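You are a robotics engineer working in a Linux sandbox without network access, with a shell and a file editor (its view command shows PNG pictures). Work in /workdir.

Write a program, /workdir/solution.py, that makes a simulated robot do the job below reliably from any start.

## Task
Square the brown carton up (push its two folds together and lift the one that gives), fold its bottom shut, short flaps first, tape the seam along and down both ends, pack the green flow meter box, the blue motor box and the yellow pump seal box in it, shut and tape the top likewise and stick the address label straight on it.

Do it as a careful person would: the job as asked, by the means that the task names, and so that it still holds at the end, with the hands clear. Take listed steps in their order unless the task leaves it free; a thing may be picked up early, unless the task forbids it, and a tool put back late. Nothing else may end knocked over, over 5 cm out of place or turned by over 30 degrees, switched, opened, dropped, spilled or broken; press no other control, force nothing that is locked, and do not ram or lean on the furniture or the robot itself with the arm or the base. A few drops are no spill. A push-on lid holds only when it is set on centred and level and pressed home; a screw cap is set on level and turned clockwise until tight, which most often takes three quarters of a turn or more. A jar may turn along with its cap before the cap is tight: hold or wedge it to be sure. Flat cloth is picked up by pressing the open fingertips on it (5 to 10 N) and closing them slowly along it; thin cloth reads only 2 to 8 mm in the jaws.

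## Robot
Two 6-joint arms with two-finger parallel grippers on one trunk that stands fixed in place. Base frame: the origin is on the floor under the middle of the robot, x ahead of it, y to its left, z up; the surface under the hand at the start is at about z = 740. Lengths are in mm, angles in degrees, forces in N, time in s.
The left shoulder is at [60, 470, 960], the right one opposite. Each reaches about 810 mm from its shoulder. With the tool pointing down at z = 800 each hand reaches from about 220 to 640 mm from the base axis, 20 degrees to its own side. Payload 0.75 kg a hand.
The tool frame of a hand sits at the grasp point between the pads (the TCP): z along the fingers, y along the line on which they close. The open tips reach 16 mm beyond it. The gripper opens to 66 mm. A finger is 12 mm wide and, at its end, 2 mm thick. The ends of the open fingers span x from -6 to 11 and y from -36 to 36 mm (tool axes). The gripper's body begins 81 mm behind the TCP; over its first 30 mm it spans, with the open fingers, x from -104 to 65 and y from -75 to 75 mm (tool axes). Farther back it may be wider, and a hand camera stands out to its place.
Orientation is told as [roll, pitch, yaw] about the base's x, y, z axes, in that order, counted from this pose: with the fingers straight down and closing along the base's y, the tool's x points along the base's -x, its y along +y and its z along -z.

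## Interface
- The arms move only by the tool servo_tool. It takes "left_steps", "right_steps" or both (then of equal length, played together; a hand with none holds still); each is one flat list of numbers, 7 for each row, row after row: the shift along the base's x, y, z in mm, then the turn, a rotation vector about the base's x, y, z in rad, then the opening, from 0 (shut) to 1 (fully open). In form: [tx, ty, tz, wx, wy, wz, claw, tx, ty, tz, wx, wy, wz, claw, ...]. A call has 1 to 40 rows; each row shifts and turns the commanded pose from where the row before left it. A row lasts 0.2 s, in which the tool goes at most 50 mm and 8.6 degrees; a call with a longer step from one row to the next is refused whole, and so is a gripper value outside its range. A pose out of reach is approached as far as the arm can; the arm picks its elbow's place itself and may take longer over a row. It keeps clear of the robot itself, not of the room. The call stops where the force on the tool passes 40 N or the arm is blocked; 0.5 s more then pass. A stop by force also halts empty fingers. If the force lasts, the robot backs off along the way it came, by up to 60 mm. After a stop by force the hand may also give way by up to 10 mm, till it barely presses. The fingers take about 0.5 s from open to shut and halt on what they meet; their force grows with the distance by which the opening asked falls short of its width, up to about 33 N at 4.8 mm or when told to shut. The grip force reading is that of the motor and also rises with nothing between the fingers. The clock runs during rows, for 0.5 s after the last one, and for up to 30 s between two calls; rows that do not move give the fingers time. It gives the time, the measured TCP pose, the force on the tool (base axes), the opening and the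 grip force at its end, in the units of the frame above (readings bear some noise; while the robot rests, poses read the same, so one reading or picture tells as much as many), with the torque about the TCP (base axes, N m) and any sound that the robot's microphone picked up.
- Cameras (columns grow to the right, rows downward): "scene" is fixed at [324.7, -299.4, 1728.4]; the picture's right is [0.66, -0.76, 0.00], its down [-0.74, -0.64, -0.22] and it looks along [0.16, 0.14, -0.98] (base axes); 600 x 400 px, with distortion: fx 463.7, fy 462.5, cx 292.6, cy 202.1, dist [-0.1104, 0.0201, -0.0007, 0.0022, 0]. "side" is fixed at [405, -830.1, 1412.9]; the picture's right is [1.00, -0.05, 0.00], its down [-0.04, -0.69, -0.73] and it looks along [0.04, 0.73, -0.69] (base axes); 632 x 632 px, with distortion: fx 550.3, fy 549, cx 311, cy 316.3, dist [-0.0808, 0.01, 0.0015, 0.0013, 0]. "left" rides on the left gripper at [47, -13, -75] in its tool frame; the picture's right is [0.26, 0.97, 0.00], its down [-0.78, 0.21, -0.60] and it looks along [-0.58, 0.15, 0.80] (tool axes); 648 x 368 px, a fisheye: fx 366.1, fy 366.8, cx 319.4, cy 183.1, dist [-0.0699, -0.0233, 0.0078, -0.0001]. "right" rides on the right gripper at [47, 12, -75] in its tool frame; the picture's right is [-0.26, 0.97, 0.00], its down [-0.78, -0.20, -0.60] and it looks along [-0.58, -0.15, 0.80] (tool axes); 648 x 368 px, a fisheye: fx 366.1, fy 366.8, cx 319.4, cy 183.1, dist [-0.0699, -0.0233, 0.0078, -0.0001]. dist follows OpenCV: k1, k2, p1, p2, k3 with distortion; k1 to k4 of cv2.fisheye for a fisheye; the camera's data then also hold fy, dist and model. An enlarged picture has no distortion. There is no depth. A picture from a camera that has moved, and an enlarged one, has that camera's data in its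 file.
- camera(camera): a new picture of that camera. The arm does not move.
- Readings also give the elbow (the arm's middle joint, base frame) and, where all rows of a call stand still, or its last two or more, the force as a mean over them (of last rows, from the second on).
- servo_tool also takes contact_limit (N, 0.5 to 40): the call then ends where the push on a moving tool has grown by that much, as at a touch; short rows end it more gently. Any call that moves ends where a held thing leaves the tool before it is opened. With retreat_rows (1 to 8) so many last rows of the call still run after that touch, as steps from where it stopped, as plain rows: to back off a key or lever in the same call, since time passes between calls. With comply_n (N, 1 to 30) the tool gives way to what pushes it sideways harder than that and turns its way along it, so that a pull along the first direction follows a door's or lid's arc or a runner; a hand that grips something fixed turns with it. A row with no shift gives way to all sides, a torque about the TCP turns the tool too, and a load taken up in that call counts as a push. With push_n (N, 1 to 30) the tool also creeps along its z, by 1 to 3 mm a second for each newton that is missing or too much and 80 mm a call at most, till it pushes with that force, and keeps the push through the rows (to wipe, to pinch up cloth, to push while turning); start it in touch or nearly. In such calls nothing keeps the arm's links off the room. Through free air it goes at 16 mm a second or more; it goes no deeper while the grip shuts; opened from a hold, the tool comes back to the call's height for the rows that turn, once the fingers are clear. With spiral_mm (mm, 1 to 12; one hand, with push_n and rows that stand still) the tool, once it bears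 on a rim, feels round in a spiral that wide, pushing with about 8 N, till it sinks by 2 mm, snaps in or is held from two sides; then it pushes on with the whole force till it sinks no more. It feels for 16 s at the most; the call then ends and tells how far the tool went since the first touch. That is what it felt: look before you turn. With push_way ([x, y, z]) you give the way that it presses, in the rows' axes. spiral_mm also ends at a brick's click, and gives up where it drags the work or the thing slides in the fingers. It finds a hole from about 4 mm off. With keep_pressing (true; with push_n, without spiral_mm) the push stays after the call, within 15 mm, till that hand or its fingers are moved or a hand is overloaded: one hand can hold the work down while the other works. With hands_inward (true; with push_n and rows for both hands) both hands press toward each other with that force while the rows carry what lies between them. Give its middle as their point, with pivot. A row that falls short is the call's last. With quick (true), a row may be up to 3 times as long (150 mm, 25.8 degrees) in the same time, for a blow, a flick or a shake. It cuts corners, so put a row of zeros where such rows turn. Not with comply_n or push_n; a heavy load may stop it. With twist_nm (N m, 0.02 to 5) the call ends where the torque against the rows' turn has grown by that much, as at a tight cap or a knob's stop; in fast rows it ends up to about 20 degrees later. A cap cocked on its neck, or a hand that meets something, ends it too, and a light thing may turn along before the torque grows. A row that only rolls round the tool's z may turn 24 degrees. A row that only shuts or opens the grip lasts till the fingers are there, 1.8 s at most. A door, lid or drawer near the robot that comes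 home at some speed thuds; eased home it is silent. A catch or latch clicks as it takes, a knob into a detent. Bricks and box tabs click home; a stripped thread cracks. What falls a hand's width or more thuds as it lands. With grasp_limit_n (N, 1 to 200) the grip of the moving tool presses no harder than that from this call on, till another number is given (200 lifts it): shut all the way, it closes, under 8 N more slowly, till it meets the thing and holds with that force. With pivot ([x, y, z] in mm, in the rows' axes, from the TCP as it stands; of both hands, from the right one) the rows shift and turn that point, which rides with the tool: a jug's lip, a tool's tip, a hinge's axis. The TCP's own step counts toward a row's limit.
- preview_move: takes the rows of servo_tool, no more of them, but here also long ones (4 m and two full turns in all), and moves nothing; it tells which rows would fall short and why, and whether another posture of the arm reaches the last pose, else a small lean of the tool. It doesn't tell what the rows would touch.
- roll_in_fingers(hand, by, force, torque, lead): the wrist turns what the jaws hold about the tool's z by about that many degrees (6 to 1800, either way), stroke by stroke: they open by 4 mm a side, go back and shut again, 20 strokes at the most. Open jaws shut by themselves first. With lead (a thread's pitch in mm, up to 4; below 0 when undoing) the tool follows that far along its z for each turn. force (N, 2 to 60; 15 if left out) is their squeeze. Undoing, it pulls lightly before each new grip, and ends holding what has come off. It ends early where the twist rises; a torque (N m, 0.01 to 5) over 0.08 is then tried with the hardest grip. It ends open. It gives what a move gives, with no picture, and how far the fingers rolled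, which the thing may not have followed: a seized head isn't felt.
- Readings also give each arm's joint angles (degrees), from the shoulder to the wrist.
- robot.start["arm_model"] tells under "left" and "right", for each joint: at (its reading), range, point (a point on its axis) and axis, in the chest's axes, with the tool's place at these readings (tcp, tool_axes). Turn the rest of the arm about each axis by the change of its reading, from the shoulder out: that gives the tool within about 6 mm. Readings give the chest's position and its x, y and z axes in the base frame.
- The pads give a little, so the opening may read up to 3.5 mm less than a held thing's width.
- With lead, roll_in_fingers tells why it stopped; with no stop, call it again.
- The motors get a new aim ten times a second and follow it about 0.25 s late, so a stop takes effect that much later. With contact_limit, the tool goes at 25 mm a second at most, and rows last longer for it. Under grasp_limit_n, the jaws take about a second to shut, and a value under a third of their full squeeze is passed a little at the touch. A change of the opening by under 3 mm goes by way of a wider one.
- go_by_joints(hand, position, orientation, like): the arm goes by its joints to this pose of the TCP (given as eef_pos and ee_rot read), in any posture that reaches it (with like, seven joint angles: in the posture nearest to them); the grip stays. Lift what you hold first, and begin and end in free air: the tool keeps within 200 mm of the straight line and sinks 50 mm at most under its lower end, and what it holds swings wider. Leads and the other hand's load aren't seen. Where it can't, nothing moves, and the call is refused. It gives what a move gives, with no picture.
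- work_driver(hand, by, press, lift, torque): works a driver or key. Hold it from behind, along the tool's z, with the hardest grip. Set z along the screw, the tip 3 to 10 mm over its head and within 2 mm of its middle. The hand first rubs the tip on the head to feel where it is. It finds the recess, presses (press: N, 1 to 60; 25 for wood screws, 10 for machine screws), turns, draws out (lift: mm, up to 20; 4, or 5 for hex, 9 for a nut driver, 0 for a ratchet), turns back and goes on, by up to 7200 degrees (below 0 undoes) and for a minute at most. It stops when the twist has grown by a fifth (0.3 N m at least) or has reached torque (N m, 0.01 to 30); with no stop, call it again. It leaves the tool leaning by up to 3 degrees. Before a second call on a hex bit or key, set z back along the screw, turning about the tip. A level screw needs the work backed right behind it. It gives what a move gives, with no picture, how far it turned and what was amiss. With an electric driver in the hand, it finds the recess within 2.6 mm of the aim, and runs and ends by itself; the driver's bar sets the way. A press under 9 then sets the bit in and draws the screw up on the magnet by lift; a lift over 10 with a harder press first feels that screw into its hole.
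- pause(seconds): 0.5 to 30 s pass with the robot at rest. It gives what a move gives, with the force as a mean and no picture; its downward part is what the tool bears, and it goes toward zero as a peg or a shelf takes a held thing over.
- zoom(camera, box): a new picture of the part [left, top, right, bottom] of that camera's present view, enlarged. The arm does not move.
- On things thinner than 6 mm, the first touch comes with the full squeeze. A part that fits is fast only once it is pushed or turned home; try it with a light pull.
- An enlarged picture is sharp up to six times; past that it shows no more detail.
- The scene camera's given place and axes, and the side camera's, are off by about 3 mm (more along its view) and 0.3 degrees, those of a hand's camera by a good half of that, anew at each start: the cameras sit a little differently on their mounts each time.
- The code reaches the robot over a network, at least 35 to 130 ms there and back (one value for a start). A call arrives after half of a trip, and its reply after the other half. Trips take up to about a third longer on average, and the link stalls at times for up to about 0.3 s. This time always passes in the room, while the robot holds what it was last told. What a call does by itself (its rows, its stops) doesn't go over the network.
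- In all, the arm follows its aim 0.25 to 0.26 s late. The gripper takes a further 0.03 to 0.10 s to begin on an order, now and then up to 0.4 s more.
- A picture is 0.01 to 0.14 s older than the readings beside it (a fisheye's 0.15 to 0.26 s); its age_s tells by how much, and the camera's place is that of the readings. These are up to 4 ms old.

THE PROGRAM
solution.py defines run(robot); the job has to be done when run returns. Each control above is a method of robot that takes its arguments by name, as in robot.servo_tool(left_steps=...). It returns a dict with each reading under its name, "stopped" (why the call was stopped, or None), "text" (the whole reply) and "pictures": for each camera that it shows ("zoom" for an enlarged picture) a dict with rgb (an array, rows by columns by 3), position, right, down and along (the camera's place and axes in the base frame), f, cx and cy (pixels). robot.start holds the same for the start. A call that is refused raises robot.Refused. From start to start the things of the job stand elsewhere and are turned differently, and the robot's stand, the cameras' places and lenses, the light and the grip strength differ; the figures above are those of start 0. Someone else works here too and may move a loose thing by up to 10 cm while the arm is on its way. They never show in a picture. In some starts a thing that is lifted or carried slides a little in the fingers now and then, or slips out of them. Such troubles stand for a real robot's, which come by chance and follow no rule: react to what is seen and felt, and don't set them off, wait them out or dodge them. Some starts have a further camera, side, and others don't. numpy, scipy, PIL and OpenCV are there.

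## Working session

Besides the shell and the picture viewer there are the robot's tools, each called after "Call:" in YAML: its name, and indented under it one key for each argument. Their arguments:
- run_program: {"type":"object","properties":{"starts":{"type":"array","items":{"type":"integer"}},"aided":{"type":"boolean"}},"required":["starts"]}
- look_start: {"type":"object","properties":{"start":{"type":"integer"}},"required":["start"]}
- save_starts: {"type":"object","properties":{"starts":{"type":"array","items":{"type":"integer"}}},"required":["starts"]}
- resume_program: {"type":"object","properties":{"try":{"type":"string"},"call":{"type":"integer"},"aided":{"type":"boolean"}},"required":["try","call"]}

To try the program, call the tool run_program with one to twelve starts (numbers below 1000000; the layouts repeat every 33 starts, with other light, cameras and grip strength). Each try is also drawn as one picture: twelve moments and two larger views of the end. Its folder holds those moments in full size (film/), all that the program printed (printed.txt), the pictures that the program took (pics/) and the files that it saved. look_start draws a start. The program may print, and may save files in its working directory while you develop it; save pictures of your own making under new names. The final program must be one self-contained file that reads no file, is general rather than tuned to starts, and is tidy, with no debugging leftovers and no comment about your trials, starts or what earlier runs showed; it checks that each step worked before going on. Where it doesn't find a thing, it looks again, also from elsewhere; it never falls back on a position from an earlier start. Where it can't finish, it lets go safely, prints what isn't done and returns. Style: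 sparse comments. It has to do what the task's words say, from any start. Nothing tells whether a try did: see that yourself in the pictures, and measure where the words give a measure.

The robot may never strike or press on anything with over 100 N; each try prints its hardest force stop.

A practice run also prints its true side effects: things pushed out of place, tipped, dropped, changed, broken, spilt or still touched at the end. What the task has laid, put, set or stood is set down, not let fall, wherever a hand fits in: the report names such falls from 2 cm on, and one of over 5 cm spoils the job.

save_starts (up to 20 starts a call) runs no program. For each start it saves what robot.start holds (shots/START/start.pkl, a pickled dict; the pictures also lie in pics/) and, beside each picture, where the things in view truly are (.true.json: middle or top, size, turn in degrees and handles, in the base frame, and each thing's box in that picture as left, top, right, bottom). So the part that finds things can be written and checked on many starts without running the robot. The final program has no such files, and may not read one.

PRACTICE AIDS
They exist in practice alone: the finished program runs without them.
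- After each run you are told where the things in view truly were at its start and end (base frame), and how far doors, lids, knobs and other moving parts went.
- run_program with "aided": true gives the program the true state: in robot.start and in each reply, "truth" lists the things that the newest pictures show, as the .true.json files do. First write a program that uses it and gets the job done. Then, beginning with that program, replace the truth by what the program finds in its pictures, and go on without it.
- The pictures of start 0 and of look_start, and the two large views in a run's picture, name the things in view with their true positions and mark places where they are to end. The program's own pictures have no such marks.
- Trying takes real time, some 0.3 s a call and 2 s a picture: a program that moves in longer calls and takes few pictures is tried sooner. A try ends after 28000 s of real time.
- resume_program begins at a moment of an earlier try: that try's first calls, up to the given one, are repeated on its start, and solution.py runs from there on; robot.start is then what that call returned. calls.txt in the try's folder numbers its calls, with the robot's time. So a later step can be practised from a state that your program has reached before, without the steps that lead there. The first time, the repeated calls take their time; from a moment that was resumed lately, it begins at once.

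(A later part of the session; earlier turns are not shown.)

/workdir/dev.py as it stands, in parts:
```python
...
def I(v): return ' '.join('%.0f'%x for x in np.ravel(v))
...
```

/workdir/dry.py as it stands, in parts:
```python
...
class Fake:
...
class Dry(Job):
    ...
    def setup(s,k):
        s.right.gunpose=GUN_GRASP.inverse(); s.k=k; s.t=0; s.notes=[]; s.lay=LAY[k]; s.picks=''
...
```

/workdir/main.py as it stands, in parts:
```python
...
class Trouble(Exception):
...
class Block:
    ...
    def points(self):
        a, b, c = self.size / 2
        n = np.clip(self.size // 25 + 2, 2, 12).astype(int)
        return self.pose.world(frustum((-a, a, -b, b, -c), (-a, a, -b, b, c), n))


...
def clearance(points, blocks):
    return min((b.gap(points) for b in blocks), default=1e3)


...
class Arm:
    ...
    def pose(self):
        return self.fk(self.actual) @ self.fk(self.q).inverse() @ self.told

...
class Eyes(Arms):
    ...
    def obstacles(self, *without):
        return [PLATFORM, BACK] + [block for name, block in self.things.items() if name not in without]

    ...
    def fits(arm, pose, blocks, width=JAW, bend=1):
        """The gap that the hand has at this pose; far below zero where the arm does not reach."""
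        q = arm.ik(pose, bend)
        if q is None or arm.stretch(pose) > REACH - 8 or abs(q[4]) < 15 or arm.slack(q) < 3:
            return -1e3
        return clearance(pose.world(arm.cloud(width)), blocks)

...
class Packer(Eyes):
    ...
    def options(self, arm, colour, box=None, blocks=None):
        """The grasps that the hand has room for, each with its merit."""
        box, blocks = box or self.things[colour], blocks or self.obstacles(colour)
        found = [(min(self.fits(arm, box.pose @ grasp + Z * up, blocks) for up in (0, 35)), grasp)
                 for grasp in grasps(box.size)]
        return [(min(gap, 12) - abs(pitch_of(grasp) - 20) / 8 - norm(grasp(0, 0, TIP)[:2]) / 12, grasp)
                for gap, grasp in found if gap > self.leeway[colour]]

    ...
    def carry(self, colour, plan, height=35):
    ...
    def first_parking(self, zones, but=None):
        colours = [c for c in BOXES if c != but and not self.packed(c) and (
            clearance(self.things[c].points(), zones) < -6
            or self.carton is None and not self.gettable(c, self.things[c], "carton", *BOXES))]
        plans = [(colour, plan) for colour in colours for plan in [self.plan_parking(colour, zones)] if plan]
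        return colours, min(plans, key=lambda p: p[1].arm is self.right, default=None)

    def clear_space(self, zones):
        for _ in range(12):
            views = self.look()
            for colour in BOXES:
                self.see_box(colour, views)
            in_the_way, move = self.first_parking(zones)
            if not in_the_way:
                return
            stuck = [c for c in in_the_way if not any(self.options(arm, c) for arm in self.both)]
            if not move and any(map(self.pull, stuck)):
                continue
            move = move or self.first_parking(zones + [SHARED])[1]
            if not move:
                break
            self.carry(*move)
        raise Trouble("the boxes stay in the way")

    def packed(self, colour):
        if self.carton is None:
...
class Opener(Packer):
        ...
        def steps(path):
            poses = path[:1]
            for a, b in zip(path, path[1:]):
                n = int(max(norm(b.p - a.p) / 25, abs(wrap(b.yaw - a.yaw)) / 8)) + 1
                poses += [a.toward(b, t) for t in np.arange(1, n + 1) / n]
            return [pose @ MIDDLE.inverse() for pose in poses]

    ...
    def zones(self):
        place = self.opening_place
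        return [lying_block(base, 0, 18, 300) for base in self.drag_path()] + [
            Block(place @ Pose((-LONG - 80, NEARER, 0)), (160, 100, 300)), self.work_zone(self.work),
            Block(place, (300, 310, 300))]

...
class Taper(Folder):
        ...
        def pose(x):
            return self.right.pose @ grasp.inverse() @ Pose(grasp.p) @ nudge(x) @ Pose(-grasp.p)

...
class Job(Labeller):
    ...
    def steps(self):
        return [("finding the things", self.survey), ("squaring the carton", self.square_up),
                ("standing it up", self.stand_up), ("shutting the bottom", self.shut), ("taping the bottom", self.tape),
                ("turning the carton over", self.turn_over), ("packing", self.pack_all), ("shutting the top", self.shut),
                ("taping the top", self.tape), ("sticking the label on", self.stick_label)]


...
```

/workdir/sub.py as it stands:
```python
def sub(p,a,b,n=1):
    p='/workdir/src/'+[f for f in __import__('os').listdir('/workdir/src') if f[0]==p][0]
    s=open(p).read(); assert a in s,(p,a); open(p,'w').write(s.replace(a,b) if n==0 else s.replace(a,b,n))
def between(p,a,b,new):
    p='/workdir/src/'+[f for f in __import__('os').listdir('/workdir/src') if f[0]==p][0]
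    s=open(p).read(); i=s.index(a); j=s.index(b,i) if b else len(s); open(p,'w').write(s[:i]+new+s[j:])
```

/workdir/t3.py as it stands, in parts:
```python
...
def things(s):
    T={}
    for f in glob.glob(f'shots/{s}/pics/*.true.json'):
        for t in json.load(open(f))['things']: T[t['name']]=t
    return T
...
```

```bash
cd /workdir; cat src/g_flat.py
```

```text
# ---------------------------------------------------------------- squaring the carton up

MIDDLE = Pose((SHORT, 0, 0))     # of the flat carton, from the middle of the wall that it lies on
NEARER = -25                     # where along the folds the fingers touch
SEAM = -30                       # the seam's heading while the carton is worked on


def lying_block(base, angle=0, margin=0, height=None):
    run, rise = 2 * SHORT * cos(angle), 2 * SHORT * sin(angle) + 2 * CARD
    return Block(base @ Pose((run / 2, 0, rise / 2)),
                 (2 * (LONG + CARD + margin) + abs(run), 2 * (LONG_HINGE + FLAP + margin), height or rise))


def left_fold(base, gap=0, up=0, force=NONE):
    """The edge of the shut fingertips against the lower layer."""
    return tips(base(-LONG - 1.5 - gap, NEARER, 1.3 + up), down(base.yaw, 40, 90), 0, force)


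def right_fold(base, angle, gap=0, up=0, force=NONE):
    """The corner of the shut fingertips between the layers."""
    point = base(LONG + 2 * SHORT * cos(angle) + 5.4 + gap, NEARER, 2 * SHORT * sin(angle) + 0.9 + up)
    return tips(point, down(base.yaw + 180, 26), 0, force)


def cradle(base, angle, gap=0, up=0, push=0, press=0):
    """One open finger lies on the upper wall, the other hooks behind the rising fold."""
    height = 2 * SHORT * sin(angle) - 11
    along = 2 * SHORT * cos(angle) - 4
    if angle > 60:
        along = max(along, ((height - CARD) * cos(angle) + CARD) / sin(angle))
    R = down(base.yaw + 180, 16, -90)
    return tips(base(LONG + along + gap, NEARER, height + up) + R[:, 1] * JAW / 2, R, JAW, -base.u * push - Z * press)


def flap_pinch(pose, angle, out=0, pitch=6):
    """At the bottom flap of the lying carton's upper wall."""
    hinge = pose(SHORT * cos(angle), SHORT * sin(angle) + CARD / 2, LONG_HINGE + 45 + out)
    return Pose(hinge, turn(pose.u, -pitch) @ pose.R @ down(180))


class Opener(Packer):
    def see_lying(self, *angles):
        def finder(views):
            spread = (20, 20, 6, 12 if max(angles) > FLAT else 0.5)
            found = best_fit(views, lying_model, [(*self.base.p[:2], self.base.yaw, a) for a in angles], spread)
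            if found.share < 0.6 and max(angles) > FLAT:
                guesses = [(x - SHORT * cos(a) * cos(yaw), y - SHORT * cos(a) * sin(yaw), yaw, a) for a in angles
                           for x, y, yaw in brown_places(views, TABLE + SHORT * sin(a), self.base.yaw) if yaw < -40]
                found = best_fit(views, lying_model, guesses + [found.x], spread, spans=(50, 40, 30, 20, 12, 7, 4))
            if found.share > 0.6 and found.length > 350:
                return found.x
            return find_flat(views) if min(angles) <= FLAT else None

        x, y, yaw, self.angle = self.search(finder, self.base.p, "the carton")
        self.base = level(x, y, TABLE, yaw)
        self.things["carton"] = lying_block(self.base, self.angle)

    def approach_lying(self, **aims):
        """Takes the hands to the lying carton, and makes sure that it is still there."""
        self.travel(**aims)
        found = fit(self.look(), lying_model, (*self.base.p[:2], self.base.yaw, self.angle), (20, 20, 6, 1))
        if found.length > 200 and (found.share < 0.5 or norm(found.x[:2] - self.base.p[:2]) > 12):
            raise Trouble("the carton has moved")

    def fixtures(self):
        return self.obstacles("carton", *BOXES)

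    def flat_room(self, base):
        block = lying_block(base, height=150)
        return min(block.gap(thing.points()) for thing in self.fixtures()[2:])

    def unease(self, base):
        """How badly the flat carton lies for being opened."""
        blocks = self.fixtures()
        gaps = [self.flat_room(base), self.fits(self.left, left_fold(base, -14).pose, blocks, 0),
                self.fits(self.left, left_fold(base, 14).pose, blocks, 0),
                self.fits(self.right, right_fold(base, FLAT, 12).pose, blocks, 0),
                self.fits(self.right, cradle(base, 16, 25).pose, blocks),
                self.fits(self.right, flap_pinch(lying(base, 90), 90), blocks, 0)]
        away = norm((base.p[:2] - (420, -150)) * (1, 0.5)) + 3 * abs(base.yaw + 90)
        return away + 10 * sum(max(0, 14 - gap) for gap in gaps)

    def work_block(self, work=None):
        return Block((work or self.work) @ Pose((0, 0, 92)), (2 * LONG + 15, 2 * SHORT + 90, 184))

    def work_zone(self, work):
        return Block(work @ Pose((15, 5, 0)), (330, 260, 300))

    def crowding(self, work):
        """How badly the standing carton would be placed here."""
        blocks, hands = self.fixtures(), squeeze(work + Z * TOP, 184, 2 * PIVOT, gap=25)
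        gaps = [self.work_zone(work).gap(block.points()) + 14 for block in blocks[2:]]
        gaps += [self.fits(arm, hands[arm.hand].pose, blocks, hands[arm.hand].width) for arm in self.both]
        return norm(work.p[:2] - (400, -120)) + 5 * sum(max(0, 14 - gap) for gap in gaps)

    def choose_places(self):
        places = [level(x, y, TABLE, yaw) for x in range(390, 451, 15) for y in range(-210, 11, 15)
                  for yaw in (-100, -90, -80)]
        self.opening_place = min(places, key=self.unease)
        if self.unease(self.base) < self.unease(self.opening_place) + 35:
            self.opening_place = self.base
        self.work = min((level(x, y, TABLE, SEAM) for x in (385, 400, 415) for y in (-130, -120, -105)),
                        key=self.crowding)

    def drag_path(self):
        """Poses of the flat carton on its way to where it is opened: shifted, turned, shifted."""
        start, end = self.base @ MIDDLE, self.opening_place @ MIDDLE
        need = min(10, self.flat_room(self.base) - 1, self.flat_room(self.opening_place) - 1)
        paths = [[start, end]] + [[start, level(x, y, TABLE, start.yaw), level(x, y, TABLE, end.yaw), end]
                                  for x in range(340, 461, 30) for y in range(-300, -89, 30)]

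        def steps(path):
            poses = path[:1]
            for a, b in zip(path, path[1:]):
                n = int(max(norm(b.p - a.p) / 25, abs(wrap(b.yaw - a.yaw)) / 8)) + 1
                poses += [a.toward(b, t) for t in np.arange(1, n + 1) / n]
            return [pose @ MIDDLE.inverse() for pose in poses]

        def cost(path):
            length = sum(norm(b.p - a.p) for a, b in zip(path, path[1:]))
            return length + 20 * max(0, need - min(map(self.flat_room, steps(path))))

        return steps(min(paths, key=cost))

    def zones(self):
        place = self.opening_place
        return [lying_block(base, 0, 18, 300) for base in self.drag_path()] + [
            Block(place @ Pose((-LONG - 80, NEARER, 0)), (160, 100, 300)), self.work_zone(self.work),
            Block(place, (300, 310, 300))]

    def drag(self):
        """Two hands turn and shift the flat carton. Where the left does not reach it, the right shifts it alone."""
        def on(arm, spot, width):
            return self.pressing(arm, [base(*spot, 10) for base in path], width, "carton")

        was, path = self.base, self.drag_path()
        ways = dict(left=max((on(self.left, (-75, v), 0) for v in (0, 50, -50, 100, -100)), key=len),
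                    right=on(self.right, (205, 0), 0))
        if min(map(len, ways.values())) < min(3, len(path)):
            shift = (self.opening_place @ MIDDLE).p - (was @ MIDDLE).p
            path = [was + shift * t for t in np.linspace(0, 1, 9)]
            path = list(itertools.takewhile(lambda base: self.flat_room(base) > min(5, self.flat_room(was) - 6), path))
            ways = dict(right=on(self.right, (SHORT, 0), JAW))
        count = min(map(len, ways.values()))
        if count < 2:
            raise Trouble("no hand can shift the flat carton")
        self.approach_lying(**{hand: Aim(way[0].pose + Z * 40, way[0].width) for hand, way in ways.items()})
        self.slide({hand: way[:count] for hand, way in ways.items()}, 7)
        self.base = path[count - 1]

    def line_up(self):
        for _ in range(6):
            self.choose_places()
            self.clear_space(self.zones())
            if self.opening_place is self.base:
                return
            self.drag()
            self.things["carton"] = lying_block(self.base, FLAT)
            self.rest()
            self.see_lying(FLAT)
        if self.unease(self.base) > 250:
            raise Trouble("the flat carton does not come to where it can be opened")

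    def pop(self, rise, force):
        """Pushes the two folds together and lifts the right one. False if the carton does not open."""
        base, (left, right) = self.base, self.both
        self.approach_lying(left=left_fold(base, 12, 35), right=right_fold(base, FLAT, 10, 30))
        self.glide(left_fold(base, 9, 12), right_fold(base, FLAT, 7, 5), within=2.5)
        self.move(left_fold(base, 9, 0, -Z * 4), right_fold(base, 0, 7, 1.7, -Z * 4), speed=40)
        rise += right.pose.p[2] - right.goal.p[2]
        aim = right_fold(base, FLAT, 6, rise)
        for _ in range(5):
            self.fly(right, aim, speed=40)
            if abs(right.pose.p[2] - aim.pose.p[2]) < 1:
                break
        self.go(left, left_fold(base, 9, 0, -Z))
        base = base + base.u * (6 + (right.pose.p - aim.pose.p) @ base.u)

        def both(angle, push):
            line = unit(right_fold(base, angle).pose.p - left_fold(base).pose.p)
            return dict(left=left_fold(base, 0, 0, line * push - Z * 5), right=right_fold(base, angle, 0, rise, -line * push))

        self.go(left, [left_fold(base, 0, 0, base.u * 3 - Z), both(FLAT, 5)["left"]], speed=30)
        self.move(**series([both(FLAT, 6), both(FLAT + 1, 10), both(FLAT + 2, force)]), speed=30)
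        span = norm(right.tip - left.tip)
        self.move(**series([both(angle, force) for angle in (7, 12, 20, 30)]), speed=50)
        gives = norm(right.tip - left.tip) < span - 6
        self.move(**series([both(*step) for step in ((42, 10), (55, 8), (42, 5), (30, 3)) * gives + ((20, 2),)]), speed=80)
        self.move(left_fold(base, 0, 0, -Z * 4), [right_fold(base, 12, 8), right_fold(base, 12, 22, 8)], speed=80)
        self.fly(right, right_fold(base, 14, 22, 75))
        self.base = base
        self.see_lying(FLAT, 18)
        return self.angle > 9

    def overbend(self):
        """Leans the walls over as far as they go and holds them there, so that they spring back to square."""
        base, angle = self.base, self.angle
        steps = [a for a in (40, 60, 75, 88) if a > angle + 8]
        if angle < 70 and norm(self.left.tip - left_fold(base).pose(0, 0, TIP)) > 20:
            self.send(self.left, left_fold(base, 12, 35))
            self.fly(self.left, left_fold(base, 6, 8), within=3)
        self.approach_lying(right=cradle(base, angle, 14, 50))
        if angle < 70:
            self.go(self.left, left_fold(base, 0, 0, base.u * 2 - Z * 5))
        self.fly(self.right, cradle(base, angle, 14, 8), within=3)
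        self.go(self.right, [cradle(base, angle, 10), cradle(base, angle, 0, 0, 2, 2)], speed=50)
        for a in steps:
            self.go(self.right, cradle(base, a, 0, 0, 3, np.interp(a, (40, 88), (2, 9))), speed=60)
        if angle < 70:
            away = left_fold(base, 40, 60)
            self.fly(self.left, [away, Aim(away.pose - base.u * 80 + Z * 100)])
        for a in (100, 115, 128, 136):
            self.go(self.right, cradle(base, a, 0, 0, 4, 12), speed=50)
        self.wait(12)
        self.go(self.right, [cradle(base, a, 0, 0, 0, f) for a, f in ((120, 8), (105, 6), (92, 3))], speed=70)
        self.fly(self.right, [cradle(base, 84, 4), cradle(base, 84, 10, 60)], speed=70)
        self.angle = 86
        self.things["carton"] = lying_block(base, self.angle)
        self.rest()
        self.see_lying(86, 60, 20)

    def square_up(self):
        self.see_lying(FLAT, 18, 60, 86)
        for rise, force in ((0, 15), (-1.5, 19), (1.5, 19), (0, 21)) if self.angle < 9 else ():
            self.see_lying(FLAT)
            self.line_up()
            if self.pop(rise, force):
                break
            self.glide(left_fold(self.base, 20, 60))
            self.rest()
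        for _ in range(3):
            if 9 < self.angle < 83:
                self.overbend()
        if self.angle < 78:
            raise Trouble("the carton does not open and stay square")

    def lift_by_flap(self):
        """Takes the lying carton by a bottom flap and stands it on its open top flaps."""
        arm, start = self.right, lying(self.base, self.angle)
        pinch = flap_pinch(start, self.angle)
        self.approach_lying(right=Aim(flap_pinch(start, self.angle, 62, 18) + Z * 6, 40))
        self.fly(arm, Aim(flap_pinch(start, self.angle, 58, 16)), within=3)
        self.go(arm, Aim(pinch), speed=80)
        if not 0.5 < self.grip(arm, 0) < 7:
            self.grip(arm, 40)
            raise Trouble("the right hand missed the carton's flap")
        self.held[arm] = "carton", None
        self.stand(self.work + Z * (LONG_HINGE + FLAP), (0, 0, 0, 0))
        grasp = start.inverse() @ flap_pinch(start, self.angle, 0, 0)
        end = self.work @ level(0, 0, LONG_HINGE + FLAP, 180)
        corners, swing = carton().reshape(-1, 3), wrap(end.yaw - start.yaw + 90) - 90
        aims = []
        for pitch, share in ((0, 0), (15, 0.02), (30, 0.06), (50, 0.14), (70, 0.24), (90, 0.4), (90, 0.7), (90, 1)):
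            R = turn(Z, swing * share) @ self.base.R @ turn(X, 90 - pitch)
            x, y, _ = start.p + (end.p - start.p) * min(1, share * 1.5)
            aims.append(Aim(Pose((x, y, TABLE + 28 - (corners @ R[2]).min()), R) @ grasp))
        self.fly(arm, aims, speed=110)
        self.go(arm, Aim(end @ grasp, None, -Z * 2), speed=50)
        self.release(arm, 30)
        self.fly(arm, [Aim(end @ grasp + Z * 5), Aim(end @ grasp + Z * 85)], speed=100)
```

```bash
cd /workdir; cat > t58.py <<'E'
import os; os.environ['S']='1'
from dry import *
s=Dry(Fake(6)); s.setup(6)
try:
    for n,f in s.steps(): f()
except Trouble as e: print(e)
for c in BOXES: b=s.things[c]; print(c,I([*b.pose.p[:2],b.pose.yaw]),[(a.hand,len(s.options(a,c)),'%.0f'%max([-99]+[m for m,_ in s.options(a,c)])) for a in s.both])
print('label',I([*s.label.p[:2],s.label.yaw]),'flat',I([*s.base.p[:2],s.base.yaw]),s.first_parking(s.zones())[0])
c='blue'; box=s.things[c]; bl=s.obstacles(c)
print({k:'%.0f'%v.gap(box.points()) for k,v in s.things.items()})
print([ '%.0f'%z.gap(box.points()) for z in s.zones()])
E
./py t58.py
```

```text
the boxes stay in the way
green 353 290 70 [('left', 36, '12'), ('right', 0, '-99')]
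yellow 441 170 -118 [('left', 14, '12'), ('right', 0, '-99')]
blue 630 34 94 [('left', 0, '-99'), ('right', 0, '-99')]
label 568 160 0 flat 480 -130 -90 ['blue']
{'carton': '28', 'blue': '-17', 'roll': '498', 'handle': '596', 'nose': '553', 'label': '60', 'feeder': '39', 'yellow': '170', 'green': '303'}
['10', '17', '29', '48', '158', '78', '33']
```

```bash
cd /workdir; cat > ed3.py <<'E'
from sub import *
sub('f','''            self.carry(*move)
        raise Trouble("the boxes stay in the way")
''','''            self.carry(*move)
        if min(clearance(self.things[colour].points(), zones) for colour in BOXES) < -20:
            raise Trouble("the boxes stay in the way")
''')
sub('f','''        found = [(min(self.fits(arm, box.pose @ grasp''','''        if "label" in self.things and self.things["label"].gap(box.points() + Z * 30) < -3:
            return []
        found = [(min(self.fits(arm, box.pose @ grasp''')
E
./py ed3.py && ./mk; (S=1 N=3 timeout 500 ./py -u dry.py 6 29 19 > d1.txt 2>&1 &  S=1 N=3 timeout 500 ./py -u dry.py 32 30 12 > d2.txt 2>&1; wait); cat d1.txt d2.txt | grep -v "release.*r-table\|take_label.*l-label" | cut -c1-250
```

```text
6 471s 420 -150 -90 0  Ly22>441,170 Lg22>351,296 slidelr Lg22>333,152 [10] Rg22>448,-101 Ly22>333,152 [2] Ry30>399,-161 => packing: the boxes do not get into the carton @ pack_all:[2151, 1212]
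29 798s 405 -195 -90 73  Ly6>423,260 Lb22>333,278 slidel slidelr Lg22>333,152 [10] Rg22>454,-119 Lb22>333,152 [8] Rb30>385,-73 Ly22>333,152 [2] Ry30>403,-177 => ok
19 821s 419 -180 -79 57  Lb22>441,134 Rg22>315,152 Ry22>441,26 Ly22>531,188 slider [10] Rg22>449,-92 Lb22>315,152 [8] Rb30>378,-52 Ly22>315,170 [2] Ry30>408,-158 => ok
      put:1120 {'r-label': -5}
      put:1121 {'r-label': -3}
      put:1122 {'r-label': 2}
32 826s 420 -150 -90 0  Ly22>441,278 slidel Lg22>351,296 slidelr Lb22>441,170 Lg22>333,152 [10] Rg22>456,-116 Lb22>333,152 [6] Rb30>385,-74 Ly22>333,152 [6] Ry30>410,-173 => ok
30 839s 420 -150 -90 0  Ly22>459,152 Rb38>531,-10 Rb22>531,-10 Lb22>531,224 slidelr Lg22>333,152 [10] Rg22>448,-103 Lb22>333,152 [6] Rb30>378,-61 Ly22>333,152 [2] Ry30>411,- => ok
      pick:1106 {'l-label': -1}
12 792s 420 0 -90 75  Ly30>531,332 Lb22>477,188 slidelr Lg22>333,152 [10] Rg22>451,-110 Lb22>333,152 [8] Rb30>379,-70 Ly22>333,152 [4] Ry30>407,-168 => ok
      pick:1106 {'l-label': 1}
```

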